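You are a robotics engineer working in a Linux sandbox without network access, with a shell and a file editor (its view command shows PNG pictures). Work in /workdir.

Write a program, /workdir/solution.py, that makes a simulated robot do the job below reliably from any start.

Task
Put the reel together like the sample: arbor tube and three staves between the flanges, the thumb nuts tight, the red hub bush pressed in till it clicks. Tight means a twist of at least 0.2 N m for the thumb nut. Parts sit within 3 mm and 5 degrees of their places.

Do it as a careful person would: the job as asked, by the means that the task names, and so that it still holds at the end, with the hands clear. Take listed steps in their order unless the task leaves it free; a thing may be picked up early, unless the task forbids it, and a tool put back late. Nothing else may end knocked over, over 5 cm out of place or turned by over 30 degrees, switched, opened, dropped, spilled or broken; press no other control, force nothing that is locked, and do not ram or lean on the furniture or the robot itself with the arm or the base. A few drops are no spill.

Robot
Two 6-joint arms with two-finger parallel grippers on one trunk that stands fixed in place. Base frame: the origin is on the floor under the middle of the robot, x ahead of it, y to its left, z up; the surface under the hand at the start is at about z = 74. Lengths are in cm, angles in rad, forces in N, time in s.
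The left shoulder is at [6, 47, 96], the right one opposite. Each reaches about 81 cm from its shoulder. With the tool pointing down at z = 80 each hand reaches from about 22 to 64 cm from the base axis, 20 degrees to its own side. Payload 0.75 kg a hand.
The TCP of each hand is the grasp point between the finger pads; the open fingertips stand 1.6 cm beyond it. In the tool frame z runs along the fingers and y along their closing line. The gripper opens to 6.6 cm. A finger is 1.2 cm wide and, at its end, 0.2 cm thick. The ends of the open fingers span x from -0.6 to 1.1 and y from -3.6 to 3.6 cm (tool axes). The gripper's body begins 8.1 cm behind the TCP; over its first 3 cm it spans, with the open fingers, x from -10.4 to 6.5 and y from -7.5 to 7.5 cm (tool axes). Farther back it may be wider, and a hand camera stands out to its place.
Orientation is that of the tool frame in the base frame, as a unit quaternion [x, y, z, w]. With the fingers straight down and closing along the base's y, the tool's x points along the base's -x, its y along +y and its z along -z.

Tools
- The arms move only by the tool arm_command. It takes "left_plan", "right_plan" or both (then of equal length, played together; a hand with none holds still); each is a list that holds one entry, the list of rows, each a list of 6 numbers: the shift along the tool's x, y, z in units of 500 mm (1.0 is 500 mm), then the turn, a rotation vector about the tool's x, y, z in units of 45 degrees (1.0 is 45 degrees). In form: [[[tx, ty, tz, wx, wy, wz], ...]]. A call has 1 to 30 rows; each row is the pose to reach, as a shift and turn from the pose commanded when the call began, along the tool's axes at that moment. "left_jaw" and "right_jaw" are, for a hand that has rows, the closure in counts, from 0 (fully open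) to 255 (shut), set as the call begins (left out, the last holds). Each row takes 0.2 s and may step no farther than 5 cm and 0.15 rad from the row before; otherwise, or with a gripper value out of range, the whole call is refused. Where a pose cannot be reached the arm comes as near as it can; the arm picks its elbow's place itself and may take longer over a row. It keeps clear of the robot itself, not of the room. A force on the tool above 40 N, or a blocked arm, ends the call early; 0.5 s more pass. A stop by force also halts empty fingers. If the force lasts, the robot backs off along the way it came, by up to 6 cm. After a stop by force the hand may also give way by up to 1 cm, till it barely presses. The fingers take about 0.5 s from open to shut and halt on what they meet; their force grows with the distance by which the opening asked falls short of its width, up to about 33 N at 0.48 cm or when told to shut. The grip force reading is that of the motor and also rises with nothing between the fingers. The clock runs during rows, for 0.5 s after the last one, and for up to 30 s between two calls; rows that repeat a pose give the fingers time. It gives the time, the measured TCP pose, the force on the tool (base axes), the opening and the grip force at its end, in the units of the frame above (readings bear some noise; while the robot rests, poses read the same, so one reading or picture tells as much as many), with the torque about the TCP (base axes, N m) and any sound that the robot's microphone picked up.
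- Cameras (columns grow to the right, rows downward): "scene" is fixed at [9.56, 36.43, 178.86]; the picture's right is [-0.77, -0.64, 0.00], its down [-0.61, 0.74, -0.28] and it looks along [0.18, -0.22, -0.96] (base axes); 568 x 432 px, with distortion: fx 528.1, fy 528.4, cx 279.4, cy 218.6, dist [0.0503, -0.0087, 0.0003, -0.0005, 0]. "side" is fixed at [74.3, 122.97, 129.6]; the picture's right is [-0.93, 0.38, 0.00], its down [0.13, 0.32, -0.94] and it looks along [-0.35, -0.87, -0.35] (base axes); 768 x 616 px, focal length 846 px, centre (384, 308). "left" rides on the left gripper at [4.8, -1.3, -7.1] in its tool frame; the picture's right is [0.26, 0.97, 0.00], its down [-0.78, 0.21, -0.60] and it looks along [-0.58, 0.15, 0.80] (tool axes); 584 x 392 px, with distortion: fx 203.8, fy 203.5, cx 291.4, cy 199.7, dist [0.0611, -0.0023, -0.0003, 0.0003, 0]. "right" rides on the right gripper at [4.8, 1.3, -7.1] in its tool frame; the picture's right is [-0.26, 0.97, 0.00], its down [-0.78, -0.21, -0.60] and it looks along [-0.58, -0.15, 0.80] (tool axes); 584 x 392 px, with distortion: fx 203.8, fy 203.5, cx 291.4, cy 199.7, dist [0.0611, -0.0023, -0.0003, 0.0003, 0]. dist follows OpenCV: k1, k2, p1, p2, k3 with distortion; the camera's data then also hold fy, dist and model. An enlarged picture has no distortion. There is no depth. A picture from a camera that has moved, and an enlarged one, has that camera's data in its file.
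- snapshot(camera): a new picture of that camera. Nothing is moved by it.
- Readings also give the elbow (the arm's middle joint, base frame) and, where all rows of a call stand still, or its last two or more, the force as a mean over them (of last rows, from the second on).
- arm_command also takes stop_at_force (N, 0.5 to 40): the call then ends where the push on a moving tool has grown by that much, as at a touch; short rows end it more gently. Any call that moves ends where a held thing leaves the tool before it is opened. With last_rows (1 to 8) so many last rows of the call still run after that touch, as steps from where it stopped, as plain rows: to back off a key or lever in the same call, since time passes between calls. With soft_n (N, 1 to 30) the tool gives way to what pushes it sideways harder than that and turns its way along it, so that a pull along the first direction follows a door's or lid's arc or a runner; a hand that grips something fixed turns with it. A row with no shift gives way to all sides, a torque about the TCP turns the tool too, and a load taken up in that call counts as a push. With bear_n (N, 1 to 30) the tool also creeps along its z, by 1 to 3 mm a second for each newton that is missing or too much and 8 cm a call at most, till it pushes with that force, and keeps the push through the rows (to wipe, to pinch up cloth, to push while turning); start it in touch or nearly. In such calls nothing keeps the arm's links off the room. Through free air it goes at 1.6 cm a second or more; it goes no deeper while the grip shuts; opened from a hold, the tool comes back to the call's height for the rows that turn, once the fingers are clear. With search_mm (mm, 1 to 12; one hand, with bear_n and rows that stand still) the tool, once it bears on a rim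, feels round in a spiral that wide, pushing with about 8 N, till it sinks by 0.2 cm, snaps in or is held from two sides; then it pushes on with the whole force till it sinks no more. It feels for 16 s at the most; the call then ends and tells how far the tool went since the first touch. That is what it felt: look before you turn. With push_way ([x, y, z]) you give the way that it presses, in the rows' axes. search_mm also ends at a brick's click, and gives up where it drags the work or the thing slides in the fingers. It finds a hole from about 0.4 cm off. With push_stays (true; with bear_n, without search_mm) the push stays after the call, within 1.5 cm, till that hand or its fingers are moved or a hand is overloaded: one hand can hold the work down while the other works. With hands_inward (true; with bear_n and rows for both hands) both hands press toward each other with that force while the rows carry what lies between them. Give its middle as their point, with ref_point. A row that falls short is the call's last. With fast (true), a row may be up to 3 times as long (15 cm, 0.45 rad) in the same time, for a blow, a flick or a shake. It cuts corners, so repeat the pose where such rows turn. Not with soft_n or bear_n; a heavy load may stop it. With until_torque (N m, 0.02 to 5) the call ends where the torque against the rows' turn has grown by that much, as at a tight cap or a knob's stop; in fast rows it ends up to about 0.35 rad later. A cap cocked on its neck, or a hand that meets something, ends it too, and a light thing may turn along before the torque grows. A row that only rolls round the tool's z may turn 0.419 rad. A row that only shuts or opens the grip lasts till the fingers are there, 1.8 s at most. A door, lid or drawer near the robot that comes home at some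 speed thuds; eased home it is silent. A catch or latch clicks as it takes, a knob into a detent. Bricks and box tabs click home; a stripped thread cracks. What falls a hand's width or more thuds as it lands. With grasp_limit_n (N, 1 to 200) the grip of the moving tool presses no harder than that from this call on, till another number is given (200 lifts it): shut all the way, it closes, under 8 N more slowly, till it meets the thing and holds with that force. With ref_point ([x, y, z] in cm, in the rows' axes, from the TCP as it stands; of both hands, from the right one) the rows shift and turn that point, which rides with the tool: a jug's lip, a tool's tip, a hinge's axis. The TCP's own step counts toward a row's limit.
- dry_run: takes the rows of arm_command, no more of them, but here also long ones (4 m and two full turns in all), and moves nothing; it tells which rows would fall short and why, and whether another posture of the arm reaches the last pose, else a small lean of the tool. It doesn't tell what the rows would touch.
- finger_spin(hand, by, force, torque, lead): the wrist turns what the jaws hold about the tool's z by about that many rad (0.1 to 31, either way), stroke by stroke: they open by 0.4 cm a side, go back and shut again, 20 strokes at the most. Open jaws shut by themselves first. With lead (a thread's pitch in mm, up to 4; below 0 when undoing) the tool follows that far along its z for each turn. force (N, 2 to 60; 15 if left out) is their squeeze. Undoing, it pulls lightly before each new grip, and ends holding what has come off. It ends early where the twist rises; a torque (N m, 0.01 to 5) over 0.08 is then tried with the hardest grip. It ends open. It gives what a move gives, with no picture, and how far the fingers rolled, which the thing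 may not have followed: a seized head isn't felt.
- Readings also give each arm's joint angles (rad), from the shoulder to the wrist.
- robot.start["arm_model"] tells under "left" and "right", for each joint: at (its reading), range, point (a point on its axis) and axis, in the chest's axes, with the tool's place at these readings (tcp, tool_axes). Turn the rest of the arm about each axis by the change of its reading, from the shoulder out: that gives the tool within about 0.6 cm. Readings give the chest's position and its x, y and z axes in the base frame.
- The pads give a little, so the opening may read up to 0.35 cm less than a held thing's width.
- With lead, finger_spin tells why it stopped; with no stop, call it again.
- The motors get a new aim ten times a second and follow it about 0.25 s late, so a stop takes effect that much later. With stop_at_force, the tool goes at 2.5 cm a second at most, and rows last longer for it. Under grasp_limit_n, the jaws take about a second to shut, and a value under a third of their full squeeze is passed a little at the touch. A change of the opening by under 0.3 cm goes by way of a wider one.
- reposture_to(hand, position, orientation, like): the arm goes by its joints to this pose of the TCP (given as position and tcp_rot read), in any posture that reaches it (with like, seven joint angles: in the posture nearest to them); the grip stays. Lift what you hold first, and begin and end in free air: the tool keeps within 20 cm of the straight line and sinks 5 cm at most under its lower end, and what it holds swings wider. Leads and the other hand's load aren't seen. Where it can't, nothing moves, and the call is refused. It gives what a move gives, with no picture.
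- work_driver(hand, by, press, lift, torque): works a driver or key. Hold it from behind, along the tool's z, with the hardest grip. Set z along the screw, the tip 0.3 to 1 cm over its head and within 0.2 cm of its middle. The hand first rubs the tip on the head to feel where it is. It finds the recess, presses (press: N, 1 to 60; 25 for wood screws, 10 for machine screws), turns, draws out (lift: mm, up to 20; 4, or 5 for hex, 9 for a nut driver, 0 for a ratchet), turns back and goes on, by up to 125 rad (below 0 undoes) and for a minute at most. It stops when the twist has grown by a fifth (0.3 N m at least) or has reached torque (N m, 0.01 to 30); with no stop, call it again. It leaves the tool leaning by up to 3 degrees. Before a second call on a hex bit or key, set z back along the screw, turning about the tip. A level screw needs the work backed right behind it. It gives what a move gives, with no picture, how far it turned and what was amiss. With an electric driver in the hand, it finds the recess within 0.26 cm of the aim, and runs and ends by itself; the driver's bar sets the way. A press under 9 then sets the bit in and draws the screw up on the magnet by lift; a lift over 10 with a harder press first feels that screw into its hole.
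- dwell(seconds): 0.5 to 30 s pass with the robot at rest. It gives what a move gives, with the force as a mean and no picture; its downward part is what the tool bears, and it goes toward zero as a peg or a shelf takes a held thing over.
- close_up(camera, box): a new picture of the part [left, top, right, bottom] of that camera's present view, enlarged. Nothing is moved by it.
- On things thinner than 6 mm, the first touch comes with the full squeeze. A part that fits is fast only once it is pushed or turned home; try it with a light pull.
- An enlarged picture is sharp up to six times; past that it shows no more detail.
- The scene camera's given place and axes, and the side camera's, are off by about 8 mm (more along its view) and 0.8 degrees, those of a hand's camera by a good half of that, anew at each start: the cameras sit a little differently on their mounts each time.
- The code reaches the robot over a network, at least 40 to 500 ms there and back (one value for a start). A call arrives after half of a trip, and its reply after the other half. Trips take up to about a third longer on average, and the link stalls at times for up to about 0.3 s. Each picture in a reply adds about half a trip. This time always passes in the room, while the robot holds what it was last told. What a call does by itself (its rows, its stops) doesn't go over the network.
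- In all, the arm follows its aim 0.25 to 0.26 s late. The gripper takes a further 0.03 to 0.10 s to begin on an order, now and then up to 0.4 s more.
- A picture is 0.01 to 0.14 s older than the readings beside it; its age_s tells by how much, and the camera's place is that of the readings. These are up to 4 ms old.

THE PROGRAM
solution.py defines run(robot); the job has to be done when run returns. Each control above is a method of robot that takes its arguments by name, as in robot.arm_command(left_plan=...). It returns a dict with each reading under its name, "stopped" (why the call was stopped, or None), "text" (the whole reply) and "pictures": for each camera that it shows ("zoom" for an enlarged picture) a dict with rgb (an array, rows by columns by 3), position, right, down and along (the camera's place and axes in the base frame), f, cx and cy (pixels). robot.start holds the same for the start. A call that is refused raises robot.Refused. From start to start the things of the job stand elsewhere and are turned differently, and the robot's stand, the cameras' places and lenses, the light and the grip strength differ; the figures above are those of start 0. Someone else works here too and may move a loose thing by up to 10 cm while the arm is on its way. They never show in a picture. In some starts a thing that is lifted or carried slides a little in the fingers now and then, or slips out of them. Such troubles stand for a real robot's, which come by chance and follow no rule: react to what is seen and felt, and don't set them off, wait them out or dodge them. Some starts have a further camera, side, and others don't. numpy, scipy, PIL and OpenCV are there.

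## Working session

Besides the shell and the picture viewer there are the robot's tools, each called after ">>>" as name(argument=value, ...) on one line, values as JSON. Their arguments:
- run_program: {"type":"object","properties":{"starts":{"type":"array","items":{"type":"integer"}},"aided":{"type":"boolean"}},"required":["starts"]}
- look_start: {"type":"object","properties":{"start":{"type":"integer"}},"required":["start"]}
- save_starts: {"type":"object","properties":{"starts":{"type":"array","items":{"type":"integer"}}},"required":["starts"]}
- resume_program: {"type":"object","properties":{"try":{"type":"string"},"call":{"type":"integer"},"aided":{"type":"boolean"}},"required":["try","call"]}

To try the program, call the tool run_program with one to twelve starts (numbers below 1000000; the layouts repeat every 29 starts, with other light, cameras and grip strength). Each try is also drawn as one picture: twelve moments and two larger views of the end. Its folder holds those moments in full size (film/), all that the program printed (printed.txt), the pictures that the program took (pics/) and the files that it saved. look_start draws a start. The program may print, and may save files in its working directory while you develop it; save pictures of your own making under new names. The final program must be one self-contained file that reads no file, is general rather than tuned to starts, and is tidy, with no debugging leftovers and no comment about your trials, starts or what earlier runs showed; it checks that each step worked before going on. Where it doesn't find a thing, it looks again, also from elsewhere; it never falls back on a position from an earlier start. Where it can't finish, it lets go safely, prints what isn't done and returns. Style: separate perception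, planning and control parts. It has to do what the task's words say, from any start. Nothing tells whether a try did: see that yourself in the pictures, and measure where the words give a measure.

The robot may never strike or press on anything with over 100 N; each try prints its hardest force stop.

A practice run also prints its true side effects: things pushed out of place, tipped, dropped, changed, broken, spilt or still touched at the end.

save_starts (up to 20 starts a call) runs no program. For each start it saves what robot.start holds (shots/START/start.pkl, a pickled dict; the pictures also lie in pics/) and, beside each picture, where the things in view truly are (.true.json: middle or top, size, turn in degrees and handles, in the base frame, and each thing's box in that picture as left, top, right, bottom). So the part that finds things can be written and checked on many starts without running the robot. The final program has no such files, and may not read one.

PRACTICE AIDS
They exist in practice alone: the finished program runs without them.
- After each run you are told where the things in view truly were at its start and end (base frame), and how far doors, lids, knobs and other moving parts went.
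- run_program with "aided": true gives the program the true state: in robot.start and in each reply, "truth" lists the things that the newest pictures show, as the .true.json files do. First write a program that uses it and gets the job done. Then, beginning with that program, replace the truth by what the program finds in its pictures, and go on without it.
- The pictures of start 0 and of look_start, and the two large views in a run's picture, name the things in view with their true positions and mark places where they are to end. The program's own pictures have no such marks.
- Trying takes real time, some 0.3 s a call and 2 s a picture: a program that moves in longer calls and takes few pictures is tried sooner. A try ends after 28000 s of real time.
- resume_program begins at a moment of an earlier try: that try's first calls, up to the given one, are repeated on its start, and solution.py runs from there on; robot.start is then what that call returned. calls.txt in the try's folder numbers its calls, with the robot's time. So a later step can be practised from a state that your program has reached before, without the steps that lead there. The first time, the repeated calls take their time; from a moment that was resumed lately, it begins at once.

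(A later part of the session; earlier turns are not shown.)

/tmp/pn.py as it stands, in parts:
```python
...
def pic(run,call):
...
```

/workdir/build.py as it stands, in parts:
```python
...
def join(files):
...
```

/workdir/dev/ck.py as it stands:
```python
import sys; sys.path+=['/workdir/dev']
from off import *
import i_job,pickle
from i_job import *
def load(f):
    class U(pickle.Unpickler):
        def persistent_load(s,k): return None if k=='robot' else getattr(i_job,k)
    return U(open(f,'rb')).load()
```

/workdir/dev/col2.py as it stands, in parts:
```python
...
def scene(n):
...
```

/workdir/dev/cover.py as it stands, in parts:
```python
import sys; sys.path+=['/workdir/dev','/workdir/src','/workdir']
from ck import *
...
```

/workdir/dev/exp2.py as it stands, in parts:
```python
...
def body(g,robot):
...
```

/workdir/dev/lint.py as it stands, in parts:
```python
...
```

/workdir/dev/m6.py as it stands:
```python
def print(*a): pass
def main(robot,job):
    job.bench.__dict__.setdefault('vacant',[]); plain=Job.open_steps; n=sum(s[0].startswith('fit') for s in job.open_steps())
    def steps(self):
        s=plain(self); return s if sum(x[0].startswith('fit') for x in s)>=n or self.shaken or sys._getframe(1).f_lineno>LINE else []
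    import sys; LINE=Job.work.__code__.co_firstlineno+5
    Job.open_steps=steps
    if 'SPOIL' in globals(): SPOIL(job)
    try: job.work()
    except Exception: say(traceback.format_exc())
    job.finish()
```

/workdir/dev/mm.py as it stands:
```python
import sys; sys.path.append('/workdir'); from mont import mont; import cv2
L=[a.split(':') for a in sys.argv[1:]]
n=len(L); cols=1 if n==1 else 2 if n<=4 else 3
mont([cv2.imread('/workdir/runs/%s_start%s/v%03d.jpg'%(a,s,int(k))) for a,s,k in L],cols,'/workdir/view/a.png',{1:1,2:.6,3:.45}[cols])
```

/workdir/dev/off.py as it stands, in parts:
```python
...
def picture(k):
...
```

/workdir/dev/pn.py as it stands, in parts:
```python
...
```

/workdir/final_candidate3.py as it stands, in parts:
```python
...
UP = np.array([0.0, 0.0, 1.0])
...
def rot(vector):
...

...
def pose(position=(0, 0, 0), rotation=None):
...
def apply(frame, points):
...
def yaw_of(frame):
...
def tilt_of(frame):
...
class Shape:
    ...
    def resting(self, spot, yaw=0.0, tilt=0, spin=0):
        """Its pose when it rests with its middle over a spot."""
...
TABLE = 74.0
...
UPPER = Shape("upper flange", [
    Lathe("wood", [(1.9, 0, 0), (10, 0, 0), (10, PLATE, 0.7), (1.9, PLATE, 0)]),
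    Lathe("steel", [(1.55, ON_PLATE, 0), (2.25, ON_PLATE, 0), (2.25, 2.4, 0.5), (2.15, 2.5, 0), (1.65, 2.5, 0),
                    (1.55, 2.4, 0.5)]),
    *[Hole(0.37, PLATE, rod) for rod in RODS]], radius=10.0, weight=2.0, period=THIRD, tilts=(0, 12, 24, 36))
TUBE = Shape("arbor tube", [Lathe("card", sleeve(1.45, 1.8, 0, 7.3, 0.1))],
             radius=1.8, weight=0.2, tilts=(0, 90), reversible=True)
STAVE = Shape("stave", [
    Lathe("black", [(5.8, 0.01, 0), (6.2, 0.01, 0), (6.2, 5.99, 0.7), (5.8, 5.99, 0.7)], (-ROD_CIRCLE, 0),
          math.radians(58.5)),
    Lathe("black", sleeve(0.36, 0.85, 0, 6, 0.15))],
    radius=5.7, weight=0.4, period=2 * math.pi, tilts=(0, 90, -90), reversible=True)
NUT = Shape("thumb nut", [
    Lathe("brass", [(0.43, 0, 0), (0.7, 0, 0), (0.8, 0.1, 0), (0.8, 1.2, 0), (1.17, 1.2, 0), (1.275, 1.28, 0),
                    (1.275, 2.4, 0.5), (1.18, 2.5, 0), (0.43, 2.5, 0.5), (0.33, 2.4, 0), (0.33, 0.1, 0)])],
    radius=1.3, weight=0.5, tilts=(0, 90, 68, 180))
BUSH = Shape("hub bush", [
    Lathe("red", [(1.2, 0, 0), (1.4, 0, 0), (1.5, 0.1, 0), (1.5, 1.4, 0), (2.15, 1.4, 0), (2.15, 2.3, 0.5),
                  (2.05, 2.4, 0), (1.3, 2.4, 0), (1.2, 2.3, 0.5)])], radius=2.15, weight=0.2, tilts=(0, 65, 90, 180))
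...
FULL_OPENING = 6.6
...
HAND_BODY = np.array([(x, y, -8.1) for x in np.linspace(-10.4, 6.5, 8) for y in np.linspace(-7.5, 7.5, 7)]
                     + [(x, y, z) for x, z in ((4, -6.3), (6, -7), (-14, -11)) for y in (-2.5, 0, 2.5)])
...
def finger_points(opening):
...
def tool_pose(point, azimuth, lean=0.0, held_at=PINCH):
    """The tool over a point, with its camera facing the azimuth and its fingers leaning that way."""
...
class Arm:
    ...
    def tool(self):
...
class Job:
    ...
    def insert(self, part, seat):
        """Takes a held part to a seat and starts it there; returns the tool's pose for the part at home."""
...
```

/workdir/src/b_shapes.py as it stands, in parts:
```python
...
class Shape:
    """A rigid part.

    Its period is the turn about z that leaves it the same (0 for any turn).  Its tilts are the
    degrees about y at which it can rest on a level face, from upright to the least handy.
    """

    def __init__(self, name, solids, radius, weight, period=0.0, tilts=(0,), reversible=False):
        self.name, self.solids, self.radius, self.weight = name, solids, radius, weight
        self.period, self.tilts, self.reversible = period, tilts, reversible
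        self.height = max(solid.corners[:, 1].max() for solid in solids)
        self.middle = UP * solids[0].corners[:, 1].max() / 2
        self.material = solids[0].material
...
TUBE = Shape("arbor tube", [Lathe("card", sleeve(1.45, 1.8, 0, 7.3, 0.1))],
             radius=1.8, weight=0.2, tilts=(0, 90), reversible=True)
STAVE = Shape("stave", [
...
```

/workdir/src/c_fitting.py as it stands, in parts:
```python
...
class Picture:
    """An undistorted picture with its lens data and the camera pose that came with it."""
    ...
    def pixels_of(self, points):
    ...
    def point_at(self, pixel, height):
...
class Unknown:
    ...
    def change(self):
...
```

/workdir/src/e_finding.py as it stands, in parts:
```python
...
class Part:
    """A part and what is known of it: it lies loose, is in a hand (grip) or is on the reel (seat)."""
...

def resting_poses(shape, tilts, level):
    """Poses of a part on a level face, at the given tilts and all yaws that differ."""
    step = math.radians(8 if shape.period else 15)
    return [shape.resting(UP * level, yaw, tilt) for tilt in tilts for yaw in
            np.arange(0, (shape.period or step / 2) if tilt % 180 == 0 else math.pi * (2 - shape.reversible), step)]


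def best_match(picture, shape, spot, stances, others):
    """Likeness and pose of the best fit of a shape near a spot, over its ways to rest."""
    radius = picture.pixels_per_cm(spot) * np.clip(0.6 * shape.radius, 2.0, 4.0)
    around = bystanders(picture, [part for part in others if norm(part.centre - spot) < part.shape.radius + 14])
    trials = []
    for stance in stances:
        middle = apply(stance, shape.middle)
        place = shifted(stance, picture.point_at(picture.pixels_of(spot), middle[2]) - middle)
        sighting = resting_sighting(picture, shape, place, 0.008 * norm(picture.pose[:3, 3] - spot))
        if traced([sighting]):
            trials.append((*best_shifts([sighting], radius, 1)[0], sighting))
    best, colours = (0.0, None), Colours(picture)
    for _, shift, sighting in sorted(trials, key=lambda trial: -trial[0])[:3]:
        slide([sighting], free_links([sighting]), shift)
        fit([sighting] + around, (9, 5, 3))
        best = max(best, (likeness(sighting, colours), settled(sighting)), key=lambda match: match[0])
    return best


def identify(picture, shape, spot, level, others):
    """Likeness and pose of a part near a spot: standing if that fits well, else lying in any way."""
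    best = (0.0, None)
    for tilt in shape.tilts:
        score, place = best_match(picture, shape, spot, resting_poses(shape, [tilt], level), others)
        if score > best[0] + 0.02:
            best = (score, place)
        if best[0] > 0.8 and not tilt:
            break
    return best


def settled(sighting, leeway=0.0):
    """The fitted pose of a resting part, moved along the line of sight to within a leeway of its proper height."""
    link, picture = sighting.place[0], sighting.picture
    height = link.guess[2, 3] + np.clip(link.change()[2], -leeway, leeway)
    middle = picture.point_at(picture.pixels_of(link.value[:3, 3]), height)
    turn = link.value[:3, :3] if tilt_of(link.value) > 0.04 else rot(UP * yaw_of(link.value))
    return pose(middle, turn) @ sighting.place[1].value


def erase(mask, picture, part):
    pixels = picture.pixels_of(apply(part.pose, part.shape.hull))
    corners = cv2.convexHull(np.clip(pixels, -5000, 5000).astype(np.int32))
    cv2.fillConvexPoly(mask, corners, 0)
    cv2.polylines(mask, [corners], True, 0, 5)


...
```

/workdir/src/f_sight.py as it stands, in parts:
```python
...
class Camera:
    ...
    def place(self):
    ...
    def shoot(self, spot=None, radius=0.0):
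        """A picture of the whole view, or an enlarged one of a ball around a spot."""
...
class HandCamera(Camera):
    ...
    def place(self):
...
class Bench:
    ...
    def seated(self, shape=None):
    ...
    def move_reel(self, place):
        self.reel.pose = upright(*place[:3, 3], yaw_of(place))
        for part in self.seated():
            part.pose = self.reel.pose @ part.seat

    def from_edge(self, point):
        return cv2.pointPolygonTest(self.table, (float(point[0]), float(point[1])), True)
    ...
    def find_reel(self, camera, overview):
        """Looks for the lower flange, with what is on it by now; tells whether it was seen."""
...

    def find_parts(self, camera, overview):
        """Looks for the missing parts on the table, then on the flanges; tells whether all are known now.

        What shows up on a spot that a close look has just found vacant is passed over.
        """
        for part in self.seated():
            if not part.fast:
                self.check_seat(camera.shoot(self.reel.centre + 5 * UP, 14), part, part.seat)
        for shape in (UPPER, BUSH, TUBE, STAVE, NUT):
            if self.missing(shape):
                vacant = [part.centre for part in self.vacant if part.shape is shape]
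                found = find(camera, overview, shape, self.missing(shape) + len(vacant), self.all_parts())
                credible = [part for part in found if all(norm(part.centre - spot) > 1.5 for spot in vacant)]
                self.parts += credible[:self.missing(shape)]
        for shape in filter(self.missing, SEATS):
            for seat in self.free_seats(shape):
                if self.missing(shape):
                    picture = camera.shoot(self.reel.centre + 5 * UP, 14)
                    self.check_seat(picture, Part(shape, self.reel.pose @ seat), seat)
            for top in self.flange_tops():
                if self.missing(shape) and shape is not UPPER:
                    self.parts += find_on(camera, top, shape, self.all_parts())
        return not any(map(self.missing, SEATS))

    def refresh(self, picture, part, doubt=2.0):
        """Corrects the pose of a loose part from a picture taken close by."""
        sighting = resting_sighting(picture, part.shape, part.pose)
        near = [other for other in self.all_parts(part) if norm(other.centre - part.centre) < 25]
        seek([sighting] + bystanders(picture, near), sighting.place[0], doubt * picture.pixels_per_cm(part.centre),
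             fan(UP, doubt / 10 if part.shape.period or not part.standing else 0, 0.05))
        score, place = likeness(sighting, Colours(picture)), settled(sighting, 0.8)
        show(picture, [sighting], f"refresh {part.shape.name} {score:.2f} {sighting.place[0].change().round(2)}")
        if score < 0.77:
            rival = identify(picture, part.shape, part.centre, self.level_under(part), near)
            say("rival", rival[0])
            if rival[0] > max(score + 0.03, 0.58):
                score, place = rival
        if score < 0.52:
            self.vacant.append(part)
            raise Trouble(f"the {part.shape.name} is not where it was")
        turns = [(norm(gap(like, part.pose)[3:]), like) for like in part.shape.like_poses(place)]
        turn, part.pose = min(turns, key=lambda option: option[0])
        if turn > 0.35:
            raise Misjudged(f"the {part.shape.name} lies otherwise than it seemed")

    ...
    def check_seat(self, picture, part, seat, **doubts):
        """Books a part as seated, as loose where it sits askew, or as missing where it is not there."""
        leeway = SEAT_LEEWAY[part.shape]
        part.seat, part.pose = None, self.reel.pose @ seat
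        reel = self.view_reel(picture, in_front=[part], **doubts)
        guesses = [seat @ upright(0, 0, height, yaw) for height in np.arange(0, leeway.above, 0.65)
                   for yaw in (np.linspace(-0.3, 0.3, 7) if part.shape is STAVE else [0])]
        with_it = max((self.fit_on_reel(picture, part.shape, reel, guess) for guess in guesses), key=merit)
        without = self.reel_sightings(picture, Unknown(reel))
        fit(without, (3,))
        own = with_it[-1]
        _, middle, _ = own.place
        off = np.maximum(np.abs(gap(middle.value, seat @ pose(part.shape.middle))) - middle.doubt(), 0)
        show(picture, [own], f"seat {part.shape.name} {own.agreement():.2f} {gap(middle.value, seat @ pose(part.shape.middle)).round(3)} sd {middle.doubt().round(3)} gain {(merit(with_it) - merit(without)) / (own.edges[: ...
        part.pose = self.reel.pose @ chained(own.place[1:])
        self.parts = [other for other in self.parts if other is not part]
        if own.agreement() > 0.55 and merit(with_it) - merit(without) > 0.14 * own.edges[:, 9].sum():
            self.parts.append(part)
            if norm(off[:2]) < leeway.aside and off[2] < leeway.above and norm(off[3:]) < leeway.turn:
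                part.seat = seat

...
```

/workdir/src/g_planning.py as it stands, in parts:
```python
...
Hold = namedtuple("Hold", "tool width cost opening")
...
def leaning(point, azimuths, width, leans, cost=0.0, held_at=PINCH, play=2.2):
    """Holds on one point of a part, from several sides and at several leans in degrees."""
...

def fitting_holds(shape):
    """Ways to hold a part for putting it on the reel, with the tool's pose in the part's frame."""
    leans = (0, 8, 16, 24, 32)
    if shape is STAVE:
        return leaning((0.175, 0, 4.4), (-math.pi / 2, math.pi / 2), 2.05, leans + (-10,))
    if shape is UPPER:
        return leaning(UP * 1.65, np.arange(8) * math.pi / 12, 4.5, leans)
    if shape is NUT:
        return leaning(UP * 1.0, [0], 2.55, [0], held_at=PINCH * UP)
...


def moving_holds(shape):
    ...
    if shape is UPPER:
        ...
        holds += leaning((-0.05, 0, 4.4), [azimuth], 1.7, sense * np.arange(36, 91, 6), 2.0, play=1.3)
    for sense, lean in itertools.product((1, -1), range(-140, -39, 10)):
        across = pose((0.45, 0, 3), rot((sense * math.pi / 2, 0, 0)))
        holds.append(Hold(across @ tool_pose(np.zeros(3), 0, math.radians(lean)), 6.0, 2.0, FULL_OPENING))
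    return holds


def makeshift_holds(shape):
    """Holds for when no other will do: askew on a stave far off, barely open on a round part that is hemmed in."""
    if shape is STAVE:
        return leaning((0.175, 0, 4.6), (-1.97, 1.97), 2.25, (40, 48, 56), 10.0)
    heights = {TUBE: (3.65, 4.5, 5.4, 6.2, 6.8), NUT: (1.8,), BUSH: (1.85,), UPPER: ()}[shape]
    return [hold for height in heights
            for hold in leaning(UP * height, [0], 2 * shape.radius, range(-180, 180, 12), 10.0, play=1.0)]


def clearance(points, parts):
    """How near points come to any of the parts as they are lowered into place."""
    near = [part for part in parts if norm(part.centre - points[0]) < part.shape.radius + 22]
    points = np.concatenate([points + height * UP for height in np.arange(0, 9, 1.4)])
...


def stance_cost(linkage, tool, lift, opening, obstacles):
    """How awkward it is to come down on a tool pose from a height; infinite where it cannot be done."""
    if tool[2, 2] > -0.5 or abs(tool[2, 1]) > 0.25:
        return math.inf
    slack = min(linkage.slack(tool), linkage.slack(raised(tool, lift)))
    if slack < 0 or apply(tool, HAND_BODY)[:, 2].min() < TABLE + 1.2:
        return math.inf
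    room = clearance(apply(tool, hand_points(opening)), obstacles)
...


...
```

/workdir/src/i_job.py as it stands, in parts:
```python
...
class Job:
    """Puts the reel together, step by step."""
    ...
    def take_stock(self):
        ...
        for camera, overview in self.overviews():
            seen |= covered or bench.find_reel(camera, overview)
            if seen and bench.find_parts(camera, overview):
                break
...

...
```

```bash
cd /workdir && cat > /tmp/e.py <<'E'
import sys; sys.path.insert(0,'/workdir'); from sub import *
sub('src/g_planning.py','''def fitting_holds(shape):''','''def endwise(point, width, leans, cost):
    """Holds on both ends of a part, at several leans in degrees about its axis."""
    return [Hold(pose(point, rot((sense * math.pi / 2, 0, 0))) @ tool_pose(np.zeros(3), 0, math.radians(lean)),
                 width, cost, min(width + 2.2, FULL_OPENING)) for sense in (1, -1) for lean in leans]


def fitting_holds(shape):''')
sub('src/g_planning.py','''    for sense, lean in itertools.product((1, -1), range(-140, -39, 10)):
        across = pose((0.45, 0, 3), rot((sense * math.pi / 2, 0, 0)))
        holds.append(Hold(across @ tool_pose(np.zeros(3), 0, math.radians(lean)), 6.0, 2.0, FULL_OPENING))
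    return holds
''','''    return holds + endwise((0.45, 0, 3), 6.0, range(-140, -39, 10), 2.0)
''')
cut('src/g_planning.py','def makeshift_holds','def clearance','''def makeshift_holds(shape):
    """Holds for when no other will do: askew or endwise on a part far off, barely open on one that is hemmed in."""
    if shape is STAVE:
        return (leaning((0.175, 0, 4.6), (-1.97, 1.97), 2.25, (40, 48, 56), 10.0)
                + endwise((-0.2, 0, 3), 6.0, range(40, 141, 10), 10.0))
    heights = {TUBE: (3.65, 4.5, 5.4, 6.2, 6.8), NUT: (1.8,), BUSH: (1.85,), UPPER: ()}[shape]
    holds = endwise(shape.middle, shape.height, [0], 10.0) if shape is NUT else []
    return holds + [hold for height in heights
                    for hold in leaning(UP * height, [0], 2 * shape.radius, range(-180, 180, 12), 10.0, play=1.0)]


''')
sub('src/g_planning.py','abs(tool[2, 1]) > 0.25:','abs(tool[2, 1]) > 0.52:')
sub('src/g_planning.py','''    if slack < 0 or apply(tool, HAND_BODY)[:, 2].min() < TABLE + 1.2:
''','''    lowest = min(apply(tool, HAND_BODY)[:, 2].min() - 1.0, apply(tool, finger_points(opening))[:, 2].min())
    if slack < 0 or lowest < TABLE + 0.2:
''')
E
python /tmp/e.py; grep -n "def makeshift_holds" -A16 src/g_planning.py | tail -8; python dev/cover.py
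```

```text
60-
61-
62-def clearance(points, parts):
63-    """How near points come to any of the parts as they are lowered into place."""
64-    near = [part for part in parts if norm(part.centre - points[0]) < part.shape.radius + 22]
65-    points = np.concatenate([points + height * UP for height in np.arange(0, 9, 1.4)])
66-    points = points[points[:, 2] < TABLE + 13]
67-    return min([part.shape.distance(apply(inv(part.pose), points)).min(initial=5.0) for part in near] + [5.0])
                   58            61            64            67            70            73           
stave           0  ############# ############# ############# ############# ############. ########mm...
stave          90  ############# #####mmm##### ####mmmmm#### ####mmmmm#### ###.mmmmm.### ##.........##
stave         -90  ############# ..#########.. ..########... ...#######... ....#####.... ......#......
arbor tube      0  ############# ############# ############# ############# ############# #############
arbor tube     90  ############# ############# ############# #####mmm##### ####mm.mm#### ###.......###
thumb nut       0  ############# ############# ############# ############# ############# .............
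thumb nut      90  ############# ############# ############# ####mmmm##### ##m..mmm.m### ...........##
thumb nut      68  ############# ############# ############# #####....#### ####......### ...........##
thumb nut     180  ############# ############# ############# ############# ............. .............
hub bush        0  ############# ############# ############# ############# ############# .............
hub bush       65  ############# ############# ############# ############# ######...#### ...........##
hub bush       90  ############# ############# ############# ############# ###mm..mm#### ..........###
hub bush      180  ############# ############# ............. ............. ............. .............
```

```bash
cd /workdir && cat > /tmp/e.py <<'E'
import sys; sys.path.insert(0,'/workdir'); from sub import *
sub('src/g_planning.py','''.min() - 1.0, apply(tool, finger_points(opening))[:, 2].min())
    if slack < 0 or lowest < TABLE + 0.2:''','''.min() - 1.2, apply(tool, finger_points(opening))[:, 2].min())
    if slack < 0 or lowest < TABLE:''')
sub('src/g_planning.py','NUT: (1.8,), BUSH: (1.85,)','NUT: (1.7,), BUSH: (1.7,)')
E
python /tmp/e.py; python dev/cover.py | tail -9; cat > /tmp/t.py <<'E'
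import sys; sys.path+=['/workdir/dev','/workdir/src','/workdir']
from ck import *
import json,time
from pn import pic
def P(run,call,job):
    f=pic(run,call)[:-4]
    d=json.load(open(f+'.json')); d['rgb']=cv2.imread(f+'.png')[...,::-1]
    p=Picture(d); p.pose=job.scene.place(); return p
job=load('/workdir/runs/046_start240/ck_147.pkl'); b=job.bench
p=P('046_start240',156,job)
for tilts in ([0],[90],[20],[35],[50],[65],[20,35,50,65]):
    t=time.time(); s,pl=best_match(p,TUBE,np.array([55,-21,78.]),resting_poses(TUBE,tilts,TABLE),[b.reel])
    print(tilts,round(s,2),apply(pl,TUBE.middle).round(1),pl[:3,2].round(2),round(time.time()-t,1))
E
python /tmp/t.py; ./L runs/046_start240 | grep TRUE | tail -1 | cut -c1-200
```

```text
arbor tube     90  ############# ############# ############# ############# ####mm.mm#### ###m.....m###
thumb nut       0  ############# ############# ############# ############# ############# .............
thumb nut      90  ############# ############# ############# #####mmm##### ###..mmm.#### ...........##
thumb nut      68  ############# ############# ############# #####mmmm#### ####.....m### ...........##
thumb nut     180  ############# ############# ############# ############# ############# .............
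hub bush        0  ############# ############# ############# ############# ############# .............
hub bush       65  ############# ############# ############# ############# ######...#### ...........##
hub bush       90  ############# ############# ############# ############# #####..###### ..........###
hub bush      180  ############# ############# ############# ############# ############# .............
[0] 0.43 [ 55.4 -19.7  77.6] [0. 0. 1.] 0.2
[90] 0.15 [ 54.  -22.3  75.8] [0.78 0.63 0.  ] 0.1
[20] 0.71 [ 54.7 -21.   78. ] [0.2  0.37 0.91] 0.1
[35] 0.95 [ 54.4 -21.1  78. ] [0.29 0.39 0.87] 0.1
[50] 0.34 [ 53.5 -21.4  77.7] [0.58 0.41 0.7 ] 0.1
[65] 0.22 [ 53.5 -21.6  77.1] [0.82 0.38 0.42] 0.1
[20, 35, 50, 65] 0.95 [ 54.4 -21.1  78. ] [0.29 0.39 0.87] 0.2
[86] TRUE lower [49.4, -2.5, 78.6] -90.0 ; tube [57.7, -31.3, 75.7] 74.0 90; upper [46.4, 28.6, 75.3] -48.0 ; stave [44.8, -21.3, 77.0] -108.0 ; stave [60.1, -18.5, 77.0]
```

```bash
cd /workdir && cat > /tmp/t.py <<'E'
import glob,re,collections
out=collections.defaultdict(list); seen=set()
for f in sorted(glob.glob('/workdir/runs/*/log.txt')):
    L=open(f).read().split('\n'); pend=None
    for l in L:
        if 'DROP' in l: pend='F'
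        elif 'TROUBLE' in l and ('left the tool' in l or 'slipped out' in l) and not pend: pend='N'
        if pend and 'TRUE' in l and 'bush' in l and 'tube' in l:
            items=re.findall(r'(\w+) \[([-\d., ]+)\] ([-\d.]+) ([\d.]*);',l)
            low=[eval(c) for n,c,y,t in items if n=='lower']
            got=False
            for n,c,y,t in items:
                if t and float(t)>4 and not(float(t)>176 and n in('tube','stave')):
                    c=eval(c); key=(f.split('start')[1][:3],n,round(c[0]/2),round(c[1]/2))
                    if key in seen: continue
                    seen.add(key); got=True
                    r=round(((c[0]-low[0][0])**2+(c[1]-low[0][1])**2)**.5) if low else -1
                    out[n].append(f"{pend}{int(float(t))}/z{c[2]}/r{r}")
            if not got: out['upright/unseen'].append(pend)
            pend=None
for k,v in out.items(): print(k,len(v),' '.join(v))
E
python /tmp/t.py; for b in 028 030 032 033 034 046; do for d in runs/${b}_*; do n=$(cat $d/log.txt 2>/dev/null | grep -c "TROUBLE.*left the tool"); echo -n "$n "; done; echo; done
```

```text
upright/unseen 25 N F N N N N F F F F N N N N N N F F F F N F F N F
tube 20 F90/z75.7/r18 F95/z76.8/r8 F9/z78.8/r6 F7/z78.7/r5 F90/z75.8/r22 F90/z75.7/r22 F90/z75.7/r14 F90/z75.7/r16 N90/z75.7/r31 F90/z75.7/r19 F90/z76.6/r2 F90/z76.6/r2 F99/z76.3/r11 F83/z76.2/r11 F90/z75.7/r16 F90/z75.7/r29 N90/z75.7/r30 F90/z76.6/r3 F90/z75.8/r30 F90/z75.7/r15
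stave 21 F90/z75.6/r30 F90/z75.6/r18 F90/z75.6/r15 F90/z75.6/r19 F90/z75.6/r15 F75/z76.3/r10 F90/z75.6/r18 F90/z75.6/r19 F172/z78.1/r6 F90/z75.6/r16 F90/z75.6/r14 F90/z75.6/r18 F90/z75.6/r32 F90/z75.6/r25 F79/z76.1/r12 N90/z75.6/r28 F90/z75.6/r37 N80/z76.0/r12 N101/z76.1/r10 F90/z75.6/r30 F90/z75.6/r44
nut 16 F180/z75.2/r12 F70/z75.2/r18 N90/z75.3/r22 N90/z1.3/r25 F180/z75.2/r26 F69/z83.0/r6 F69/z82.9/r4 F70/z75.2/r17 N70/z75.2/r17 F180/z75.2/r22 F90/z83.1/r6 F180/z75.2/r29 F69/z75.2/r15 F180/z75.2/r18 N90/z75.3/r32 F69/z83.0/r7
bush 4 F64/z75.8/r14 F64/z75.8/r22 F21/z83.4/r8 F180/z75.2/r33
upper 4 F24/z79.1/r13 F30/z79.9/r12 N30/z80.1/r12 F22/z78.9/r15
0 0 0 0 0 0 1 0 0 0 0 0 
0 0 2 0 0 0 0 0 0 0 
1 0 1 0 0 0 0 0 0 0 0 0 
0 0 0 0 0 0 0 0 0 0 0 0 
0 0 1 0 0 0 0 0 0 0 0 0 
0 0 1 2 1 0 0 0 
```

```bash
cd /workdir && cat > /tmp/e.py <<'E'
import sys; sys.path.insert(0,'/workdir'); from sub import *
sub('src/b_shapes.py','weight=0.2, tilts=(0, 90), reversible=True)','weight=0.2, tilts=(0, 90, 15, 30, 45, 60, 75), reversible=True)')
sub('src/b_shapes.py','''    degrees about y at which it can rest on a level face, from upright to the least handy.''','''    degrees about y at which it may come to rest, by itself or leaning on something.''')
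E
python /tmp/e.py; python dev/mm.py 046:244:125 046:244:124 046:244:130 046:244:126
```

```text
(no output)
```

View /workdir/view/a.png

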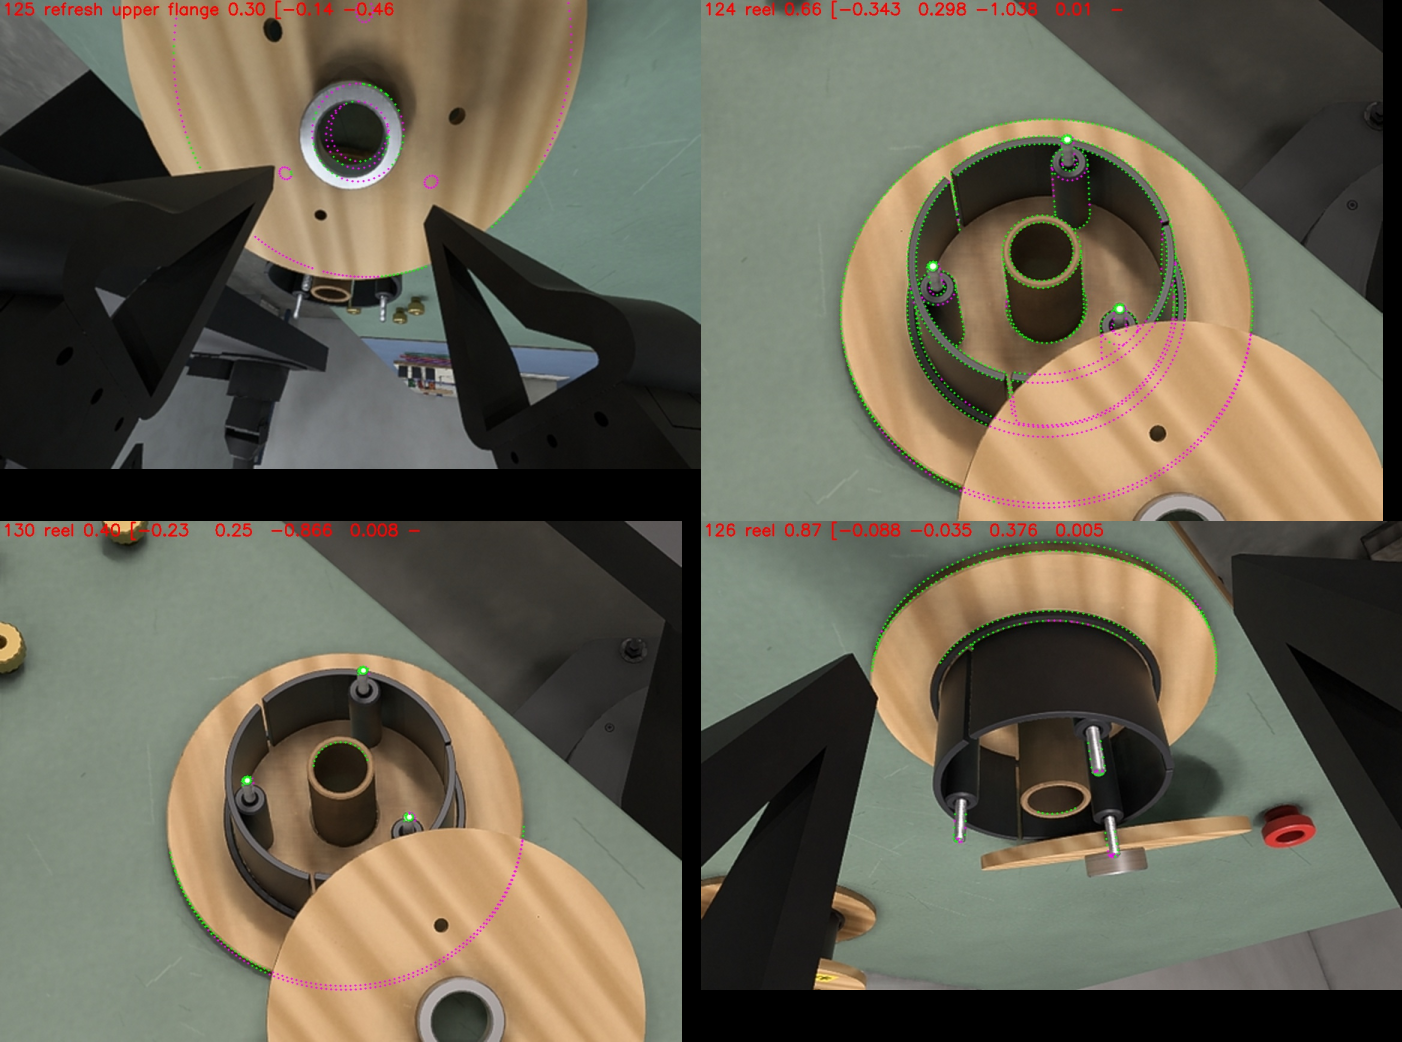

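```bash
cd /workdir && cat > /tmp/e.py <<'E'
import sys; sys.path.insert(0,'/workdir'); from sub import *
cut('src/e_finding.py','def settled','def erase','''def settled(sighting, level=None):
    """The fitted pose of a resting part, moved along the line of sight onto a level, or else near to its old height."""
    (link, body), picture = sighting.place, sighting.picture
    turn = link.value[:3, :3] if tilt_of(link.value) > 0.04 else rot(UP * yaw_of(link.value))
    if level is None:
        height = link.guess[2, 3] + np.clip(link.change()[2], -0.8, 0.8)
    else:
        height = level - (apply(body.value, sighting.shape.hull) @ turn[2]).min()
    return pose(picture.point_at(picture.pixels_of(link.value[:3, 3]), height), turn) @ body.value


''')
sub('src/e_finding.py','''def resting_poses(shape, tilts, level):
    """Poses of a part on a level face, at the given tilts and all yaws that differ."""
    step = math.radians(8 if shape.period else 15)
    return [shape.resting(UP * level, yaw, tilt) for tilt in tilts for yaw in
''','''def resting_poses(shape, tilt, level):
    """Poses of a part on a level face, at a tilt and all yaws that differ."""
    step = math.radians(8 if shape.period else 15)
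    return [shape.resting(UP * level, yaw, tilt) for yaw in
''')
sub('src/e_finding.py','''def best_match(picture, shape, spot, stances, others):
    """Likeness and pose of the best fit of a shape near a spot, over its ways to rest."""''','''def best_match(picture, shape, spot, tilt, level, others):
    """Likeness and pose of the best fit of a shape that rests on a level near a spot, at about a tilt."""''')
sub('src/e_finding.py','for stance in stances:','for stance in resting_poses(shape, tilt, level):')
sub('src/e_finding.py','settled(sighting)), key','settled(sighting, level)), key')
sub('src/e_finding.py','best_match(picture, shape, spot, resting_poses(shape, [tilt], level), others)','best_match(picture, shape, spot, tilt, level, others)')
sub('src/f_sight.py','settled(sighting, 0.8)','settled(sighting)')
sub('src/f_sight.py','''    def find_parts(self, camera, overview):''','''    def search_seat(self, camera, part, seat):
        """Looks for a part on a seat; it counts as missing if the camera does not make out the reel."""
        with contextlib.suppress(Trouble):
            self.check_seat(camera.shoot(self.reel.centre + 5 * UP, 14), part, seat)

    def find_parts(self, camera, overview):''')
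sub('src/f_sight.py','''        for part in self.seated():
            if not part.fast:
                self.check_seat(camera.shoot(self.reel.centre + 5 * UP, 14), part, part.seat)
''','')
sub('src/f_sight.py','''                    picture = camera.shoot(self.reel.centre + 5 * UP, 14)
                    self.check_seat(picture, Part(shape, self.reel.pose @ seat), seat)
''','''                    self.search_seat(camera, Part(shape, self.reel.pose @ seat), seat)
''')
sub('src/f_sight.py','''        self.parts = [other for other in self.parts if other is not part]
''','')
sub('src/f_sight.py','''        part.seat, part.pose = None, self.reel.pose @ seat
''','''        self.parts = [other for other in self.parts if other is not part]
        part.seat, part.pose = None, self.reel.pose @ seat
''')
sub('src/i_job.py','''            seen |= covered or bench.find_reel(camera, overview)
''','''            if not covered and bench.find_reel(camera, overview):
                seen = True
                for part in bench.seated():
                    if not part.fast:
                        bench.search_seat(camera, part, part.seat)
''')
sub('dev/m6.py',"plain=Job.open_steps;","[c.__dict__.setdefault('gains',1.0) for c in [job.scene,*job.cameras.values()]]; plain=Job.open_steps;")
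E
python /tmp/e.py; python build.py && python dev/lint.py; python build.py dev/devkit.py dev/m6.py runs/046_start244/ck_481.pkl
```

```text
local hides {'eye'}
local hides {'eye'}
attrs set()
nodoc ['edges']
2281 lines; long: 0
```

>>> resume_program(try="046_start244", call=481, aided=true)

```text
start 244: the program ran to its end; ended at 1043 s after 67 calls; force stops 0; side effects: none; picture: runs/047_start244/film.png
truly, at the start (base frame, cm): lower reel flange middle [52.0, -0.6, 78.6], turned -94.0 degrees; arbor tube middle [37.0, -18.7, 77.6], turned -57.0 degrees; upper reel flange middle [50.8, 28.8, 75.3], turned -54.0 degrees; barrel stave middle [48.0, -16.7, 77.0], turned 97.0 degrees; barrel stave middle [62.6, -15.4, 77.0], turned -82.0 degrees; barrel stave middle [57.9, -33.5, 77.0], turned 112.0 degrees; hub bush middle [33.8, 21.4, 75.2], turned -75.0 degrees; thumb nut middle [44.3, -26.8, 75.2], turned -91.0 degrees; thumb nut middle [33.7, -27.6, 75.2], turned -97.0 degrees; thumb nut middle [41.2, -32.4, 75.2], turned -105.0 degrees
truly, at the end (base frame, cm): lower reel flange middle [38.0, -5.7, 78.6], turned -121.0 degrees; arbor tube middle [38.0, -5.7, 78.1], turned 29.0 degrees; upper reel flange middle [38.1, -5.7, 82.1], turned -120.0 degrees; barrel stave middle [42.1, -8.0, 77.9], turned -31.0 degrees; barrel stave middle [38.1, -1.2, 77.9], turned 89.0 degrees; barrel stave middle [34.1, -7.9, 77.9], turned -151.0 degrees; hub bush middle [33.8, 21.4, 75.2], turned -75.0 degrees; thumb nut middle [44.3, -26.8, 75.2], turned -91.0 degrees; thumb nut middle [33.7, -27.6, 75.2], turned -97.0 degrees; thumb nut middle [41.2, -32.4, 75.2], turned -105.0 degrees
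```

```bash
cd /workdir && ./L | cut -c1-170 | head -70
```

```text
/workdir/runs/047_start244
[482] CHECKPOINT 5 True
[487] v1 reel 0.84 [ 0.025 0.016 -0.086 0.004 0.002 -0.001] [0.9, 0.0, 0.0, 0.0, 0.0]
[487] v2 seat upper flange 0.13 [ 0.031 0.056 0.192 -0.012 0.001 -0.036] gain -0.49
[487] cover 0.131295540047294 [-0.1 0.98 -1.55 0.29 0.07 0.02]
[490] v3 reel 0.65 [-0.111 0.218 -1.16 0.008 -0.001 -0.006] [0.57, 0.98, 0.99, 0.94, 0.3]
[491] v4 reel 0.66 [-0.34 0.293 -1.039 0.01 -0.001 -0.002] [0.58, 0.97, 0.91, 0.89, 0.36]
[492] find upper flange [44. 10. 75.] 0.84 0.38
[493] find upper flange [ 41. -30. 75.] 0.0 False
[494] find hub bush [33. 21. 75.] 0.88 0.0
[495] find thumb nut [ 44. -27. 75.] 0.82 0.0
[496] find thumb nut [ 40. -32. 75.] 0.87 0.0
[497] find thumb nut [ 33. -28. 75.] 0.82 0.0
[497] STOCK [('ange', 37.7, -5.8, 74.0, 0.0), ('ange', 43.1, 7.4, 78.1, 0.38), ('bush', 33.9, 21.2, 75.2, 0.0), (' nut', 40.7, -31.9, 75.2, 0.0), (' nut', 43.9, -26.5, 75
[497] TRUE lower [38.0, -5.7, 78.6] -120.0 ; tube [38.0, -5.7, 78.1] 30.0 ; upper [43.3, 7.8, 78.9] -94.0 22; stave [42.1, -8.0, 77.9] -31.0 ; stave [38.1, -1.2, 77.9] 90
[497] move upper flange 0.38 0.0 [53. 24. 74.] 4.5
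[499] v5 refresh upper flange 0.81 [-0.54 0.22 0.08 -0.02 -0.02 0. ]
[502] v6 refresh upper flange 0.76 [-0.04 0. 0.01 -0.01 -0. 0.04]
[502] rival 0.531697387258411
[504] grasp miss [ 0.02 0.04 -0.01]
[505] width 4.49 4.5 22.2
[508] v7 grip 0.85 [ 0.006 0.014 0.121 -0.005 0.051 0. ]
[513] v8 refresh upper flange 0.83 [ 0.02 -0.03 0.06 0. 0. 0.17]
[515] v9 refresh upper flange 0.79 [-0. -0.09 0.01 0. 0. 0.01]
[518] v10 refresh upper flange 0.76 [ 0.01 -0.02 -0.03 0. 0. 0.12]
[518] rival 0.8865108392401195
[518] TROUBLE the upper flange lies otherwise than it seemed
[519] CHECKPOINT 5 False
[521] v11 refresh upper flange 0.94 [-0.01 0.02 0.07 0. 0. 0. ]
[524] v12 refresh upper flange 0.94 [ 0.02 0. -0.01 0. 0. 0. ]
[524] grasp miss [0.03 0.03 0.05]
[525] width 4.41 4.5 21.0
[528] v13 reel 0.91 [-0.132 -0.018 0.431 -0.001 0.001 0.013] [0.94, 0.97, 0.9, 0.9, 0.9]
[530] v14 grip 0.91 [-0.249 0.306 0.067 -0.002 -0.002 -0.005]
[533] v15 grip 0.92 [ 0.045 0.025 -0.033 -0.001 0.001 -0.001]
[539] over [-0.04 -0.02 -0.39]
[540] down [ 0.09 -0.14 1. ] [0.7, -1.4, -4.0]
[541] v16 grip 0.90 [-0.02 -0.032 0.02 0.002 0.001 0.001]
[541] seen upper flange [-0.12 0.1 -1.01] [0.004 0.006 0.001]
[542] home [-0.07 0.06 -0.13] [-2.7, 2.9, -2.3]
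[547] v17 reel 0.86 [ 0.06 -0.002 -0.008 0.001 0.001 -0.003] [0.9, 0.0, 0.0, 0.0, 0.0]
[547] v18 seat upper flange 0.95 [-0.032 0.017 0.108 -0.004 -0.001 0.007] gain 0.68
[547] TRUE lower [38.0, -5.7, 78.6] -121.0 ; upper [38.1, -5.7, 82.1] -120.0 ;
[548] RESULT ['fit the thumb nut', 'fit the thumb nut', 'fit the thumb nut', 'fit the hub bush']
```

```bash
cd /workdir && ./L runs/046_start251 | grep "DROP\|TROUBLE\|CHECK" | sed -n 8,18p | cut -c1-100; python build.py dev/devkit.py dev/m6.py runs/046_start240/ck_147.pkl
```

```text
[257] CHECKPOINT 7 False
[267] DROP ('stave', 1)
[269] TROUBLE the stave has slipped out
[270] CHECKPOINT 7 True
[333] CHECKPOINT 6 False
[364] DROP ('stave', 2)
[366] TROUBLE the stave has slipped out
[367] CHECKPOINT 6 True
[418] TROUBLE the stave cannot be reached
[419] CHECKPOINT 6 True
[434] TROUBLE the stave cannot be reached
```

>>> resume_program(try="046_start240", call=147, aided=true)

```text
start 240: the program ran to its end; ended at 448 s after 64 calls; force stops 0; side effects: none; picture: runs/048_start240/film.png
truly, at the start (base frame, cm): lower reel flange middle [49.4, -2.5, 78.6], turned -90.0 degrees; arbor tube middle [31.4, -16.5, 77.6], turned 106.0 degrees; upper reel flange middle [46.4, 28.6, 75.3], turned -48.0 degrees; barrel stave middle [44.8, -21.3, 77.0], turned -108.0 degrees; barrel stave middle [60.1, -18.5, 77.0], turned -86.0 degrees; barrel stave middle [57.9, -37.8, 77.0], turned 123.0 degrees; hub bush middle [32.0, 1.1, 75.2], turned -102.0 degrees; thumb nut middle [44.3, -30.7, 75.2], turned -4.0 degrees; thumb nut middle [36.6, -31.3, 75.2], turned -70.0 degrees; thumb nut middle [38.3, -37.0, 75.2], turned 19.0 degrees
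truly, at the end (base frame, cm): lower reel flange middle [41.5, -10.2, 78.6], turned -91.0 degrees; arbor tube middle [41.5, -10.1, 78.1], turned -37.0 degrees; upper reel flange middle [46.4, 28.6, 75.3], turned -48.0 degrees; barrel stave middle [45.3, -43.2, 77.0], turned 95.0 degrees; barrel stave middle [60.2, -18.5, 77.0], turned -86.0 degrees; barrel stave middle [64.6, -41.4, 77.0], turned 124.0 degrees; hub bush middle [32.0, 1.1, 75.2], turned -102.0 degrees; thumb nut middle [44.3, -30.7, 75.2], turned -4.0 degrees; thumb nut middle [36.6, -31.3, 75.2], turned -70.0 degrees; thumb nut middle [38.3, -37.0, 75.2], turned 19.0 degrees
```

```bash
cd /workdir && ./L | cut -c1-150 | grep -v "find [sthul]" | head -40; python build.py dev/devkit.py dev/m6.py runs/046_start237/ck_146.pkl
```

```text
/workdir/runs/048_start240
[148] CHECKPOINT 9 True
[157] find arbor tube [ 55. -21. 78.] 0.95 0.51
[163] STOCK [('ange', 42.2, -10.0, 74.4, 0.0), ('ange', 47.0, 28.4, 74.4, 0.0), ('bush', 32.5, 1.0, 75.2, 0.0), ('tube', 54.4, -21.1, 78.0, 0.51), ('t
[163] TRUE lower [41.8, -9.9, 78.6] -91.0 ; tube [54.0, -21.0, 78.0] -50.0 152; upper [46.4, 28.6, 75.3] -48.0 ; stave [45.3, -43.2, 77.0] 95.0 ; stav
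[163] move arbor tube 0.51 0.0 [ 56. -32. 74.] 3.6
[165] v1 refresh arbor tube 0.84 [ 0.06 -0.05 -0.15 -0.04 -0.04 -0.09]
[168] v2 refresh arbor tube 0.84 [-0.06 0.01 0.1 0.04 0.04 0.11]
[173] grasp miss [-0.01 -0.03 -0.07]
[174] width 3.21 3.6 33.4
[177] v3 grip 0.57 [-0.012 -0.142 -0.111 0. -0.051 0. ]
[182] v4 refresh arbor tube 0.81 [ 0.4 0.29 -0.36 -0. 0. 0. ]
[184] v5 refresh arbor tube 0.89 [-0.23 -0.35 -0.06 -0. 0. 0. ]
[187] v6 refresh arbor tube 0.87 [ 0.05 0.03 0.08 -0. 0. 0. ]
[189] grasp miss [ 0.02 -0. 0.02]
[190] width 3.18 3.6 33.3
[193] v7 reel 0.94 [-0.003 -0.037 0.067 0. 0.001 0.007] [0.97]
[193] v8 grip 0.78 [-0.051 -0.097 -0.058 -0.001 -0.01 -0. ]
[196] v9 reel 0.92 [-0.034 0.012 0.027 0. 0.002 0.001] [0.95]
[196] v10 grip 0.76 [ 0.006 0.005 -0.013 -0.003 -0.001 0. ]
[202] over [-0.1 -0.22 -0.47]
[203] down [ 0.03 -0.04 0.77] [-1.4, -1.6, -0.6]
[204] v11 reel 0.93 [-0.085 -0.099 -0.02 0. 0.002 -0.002] [0.96]
[204] v12 grip 0.78 [ 0.001 -0.017 -0.003 0.005 -0.008 -0. ]
[204] seen arbor tube [ 0.14 0.09 -0.73] [ 0.004 -0.009 0.002]
[205] home [ 0. -0.09 0.21] [0.0, 1.6, -0.2]
[210] v13 reel 0.91 [-0.141 -0.134 -0.053 0.001 0.002 -0.002] [0.92]
[210] v14 seat arbor tube 0.68 [ 0.039 0.022 -0.081 -0.01 0.016 -0. ] gain 0.32
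[210] TRUE lower [41.5, -10.2, 78.6] -91.0 ; tube [41.5, -10.1, 78.1] -37.0 180;
[211] RESULT ['fit the stave', 'fit the stave', 'fit the stave', 'fit the upper flange', 'fit the thumb nut', 'fit the thumb nut', 'fit the thumb nut'
```

>>> resume_program(try="046_start237", call=146, aided=true)

```text
start 237: the program ran to its end; ended at 395 s after 80 calls; force stops 0; side effects: none; picture: runs/049_start237/film.png
truly, at the start (base frame, cm): lower reel flange middle [53.8, 2.6, 78.6], turned -92.0 degrees; arbor tube middle [53.8, -19.6, 77.6], turned 179.0 degrees; upper reel flange middle [60.2, 26.7, 75.3], turned -78.0 degrees; barrel stave middle [65.4, -16.5, 77.0], turned 35.0 degrees; barrel stave middle [53.7, -27.0, 77.0], turned -82.0 degrees; barrel stave middle [67.0, -31.9, 77.0], turned -114.0 degrees; hub bush middle [42.8, 18.3, 75.2], turned -91.0 degrees; thumb nut middle [42.1, -23.1, 75.2], turned -94.0 degrees; thumb nut middle [35.9, -23.4, 75.2], turned 68.0 degrees; thumb nut middle [55.1, -40.1, 75.2], turned 1.0 degrees
truly, at the end (base frame, cm): lower reel flange middle [42.4, -8.6, 78.6], turned -107.0 degrees; arbor tube middle [42.4, -8.6, 78.1], turned -168.0 degrees; upper reel flange middle [60.2, 26.7, 75.3], turned -78.0 degrees; barrel stave middle [65.4, -16.5, 77.0], turned 35.0 degrees; barrel stave middle [46.8, -9.9, 77.9], turned -17.0 degrees; barrel stave middle [41.4, -4.1, 77.9], turned 103.0 degrees; hub bush middle [42.8, 18.3, 75.2], turned -91.0 degrees; thumb nut middle [42.1, -23.1, 75.2], turned -94.0 degrees; thumb nut middle [35.9, -23.4, 75.2], turned 68.0 degrees; thumb nut middle [55.1, -40.1, 75.2], turned 1.0 degrees
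```

```bash
cd /workdir && ./L | cut -c1-150 | grep -v "find [thul]" | head -60; python build.py dev/devkit.py dev/m6.py runs/046_start251/ck_435.pkl
```

```text
/workdir/runs/049_start237
[147] CHECKPOINT 7 True
[153] v1 reel 0.94 [-0.049 -0.408 0.961 -0.005 -0.004 0.002] [0.98, 0.83, 0.91]
[154] v2 reel 0.86 [-0.066 -0.125 0.828 -0.009 -0.006 -0.005] [0.87, 0.78, 0.9]
[157] find stave [ 66. -37. 77.] 0.95 1.57
[158] find stave [ 66. -17. 77.] 0.94 0.0
[161] STOCK [('ange', 42.1, -9.1, 75.0, 0.0), ('ange', 60.1, 26.7, 74.4, 0.0), ('bush', 42.5, 18.2, 75.2, 0.0), ('tave', 65.9, -16.7, 77.0, 0.0), ('ta
[161] TRUE lower [42.4, -8.6, 78.6] -106.0 ; tube [42.4, -8.6, 78.1] -168.0 ; upper [60.2, 26.7, 75.3] -78.0 ; stave [65.4, -16.5, 77.0] 35.0 ; stave 
[161] move stave 1.57 1.57 [ 56. -32. 75.] 6.0
[164] v3 refresh stave 0.90 [-0.74 0.49 -0.32 -0.04 -0.15 0. ]
[168] v4 refresh stave 0.86 [-0. 0.05 -0.01 0. -0. 0. ]
[173] grasp miss [-0.03 0.03 -0.01]
[174] width 5.98 6.0 21.4
[177] v5 grip 0.83 [ 0.025 -0.018 0.094 -0.002 -0.004 0.006]
[182] v6 refresh stave 0.87 [-0.24 0.03 -0.11 0.05 -0.15 -0. ]
[182] move stave 1.57 3.14 [ 55. -29. 80.] 1.7
[184] v7 refresh stave 0.90 [-0.12 -0.18 -0.19 0.02 -0.02 -0. ]
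[187] v8 refresh stave 0.92 [ 0.09 0.11 -0.06 0.01 0. 0.01]
[187] grasp miss [-0.04 0.06 -0.02]
[188] width 1.67 1.7 21.7
[192] v9 grip 0.89 [ 0.044 -0.011 0.01 0.009 0.003 0.012]
[197] v10 refresh stave 0.70 [-0.1 -0.27 -0.25 -0.01 0.06 0.16]
[197] rival 0.8908642083827775
[200] v11 refresh stave 0.89 [ 0.42 0.01 -0.23 -0. 0.01 0.02]
[203] v12 refresh stave 0.90 [-0.05 0.07 0.01 -0. 0.01 0. ]
[204] grasp miss [0.03 0.03 0. ]
[205] width 1.98 2.05 22.3
[208] v13 reel 0.88 [ 0.161 0.191 -0.374 -0.002 0. 0.009] [0.95, 0.78, 0.9]
[208] v14 grip 0.84 [0.023 0.004 0.032 0.01 0.003 0.001]
[210] v15 reel 0.91 [-0.023 -0.012 -0.024 -0.002 -0. 0.004] [0.96, 0.89, 0.95]
[210] v16 grip 0.85 [ 0.002 0.001 0.002 0.001 0.001 -0. ]
[214] over [-0.01 -0.03 -0.3 ]
[215] down [-0.01 0.02 0.7 ] [1.4, 2.2, -0.9]
[216] v17 reel 0.90 [-0.02 0.023 0.04 -0.002 -0. -0.001] [0.97, 0.84, 0.85]
[216] v18 grip 0.88 [ 0.004 0. -0.004 -0. -0. -0. ]
[216] seen stave [ 0.06 0. -0.71] [ 0.003 -0.002 0.001]
[218] v19 reel 0.93 [-0.086 0.029 0.012 -0.002 0.001 -0.008] [0.97, 0.88, 0.94]
[218] v20 grip 0.85 [ 0.003 0.007 0.011 -0.004 -0. -0.003]
[220] home [-0.08 -0.1 0.08] [2.5, 4.1, 1.3]
[225] v21 reel 0.94 [-0.048 0.11 0.023 0.004 0.001 -0.005] [0.96, 0.95, 0.91]
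[225] v22 seat stave 0.89 [-0.004 0.018 0.028 0.003 0.004 -0.001] gain 0.45
[225] TRUE lower [42.4, -8.6, 78.6] -107.0 ; stave [65.4, -16.5, 77.0] 35.0 ; stave [46.8, -9.9, 77.9] -17.0 ; stave [41.4, -4.1, 77.9] 103.0 ;
[226] RESULT ['fit the stave', 'fit the upper flange', 'fit the thumb nut', 'fit the thumb nut', 'fit the thumb nut', 'fit the hub bush']
```

>>> resume_program(try="046_start251", call=435, aided=true)

```text
start 251: the program ran to its end; ended at 987 s after 87 calls; force stops 0; side effects: none; picture: runs/050_start251/film.png
truly, at the start (base frame, cm): lower reel flange middle [51.0, 6.8, 78.6], turned -174.0 degrees; arbor tube middle [35.9, -9.7, 77.6], turned -75.0 degrees; upper reel flange middle [58.8, 37.5, 75.3], turned -98.0 degrees; barrel stave middle [58.3, -8.8, 77.0], turned -104.0 degrees; barrel stave middle [61.1, -21.1, 77.0], turned -68.0 degrees; barrel stave middle [46.8, -29.3, 77.0], turned -35.0 degrees; hub bush middle [42.0, 26.1, 75.2], turned -98.0 degrees; thumb nut middle [45.1, -15.4, 75.2], turned -64.0 degrees; thumb nut middle [38.3, -24.8, 75.2], turned -79.0 degrees; thumb nut middle [39.0, -32.1, 75.2], turned -167.0 degrees
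truly, at the end (base frame, cm): lower reel flange middle [42.6, -10.1, 78.6], turned 167.0 degrees; arbor tube middle [42.5, -10.1, 78.1], turned -179.0 degrees; upper reel flange middle [58.8, 37.5, 75.3], turned -98.0 degrees; barrel stave middle [39.2, -7.0, 77.9], turned 139.0 degrees; barrel stave middle [47.1, -8.7, 77.9], turned 17.0 degrees; barrel stave middle [41.5, -14.6, 77.9], turned -103.0 degrees; hub bush middle [42.0, 26.1, 75.2], turned -98.0 degrees; thumb nut middle [55.6, -44.6, 75.2], turned -109.0 degrees; thumb nut middle [38.3, -24.8, 75.2], turned -79.0 degrees; thumb nut middle [39.0, -32.1, 75.2], turned -167.0 degrees
```

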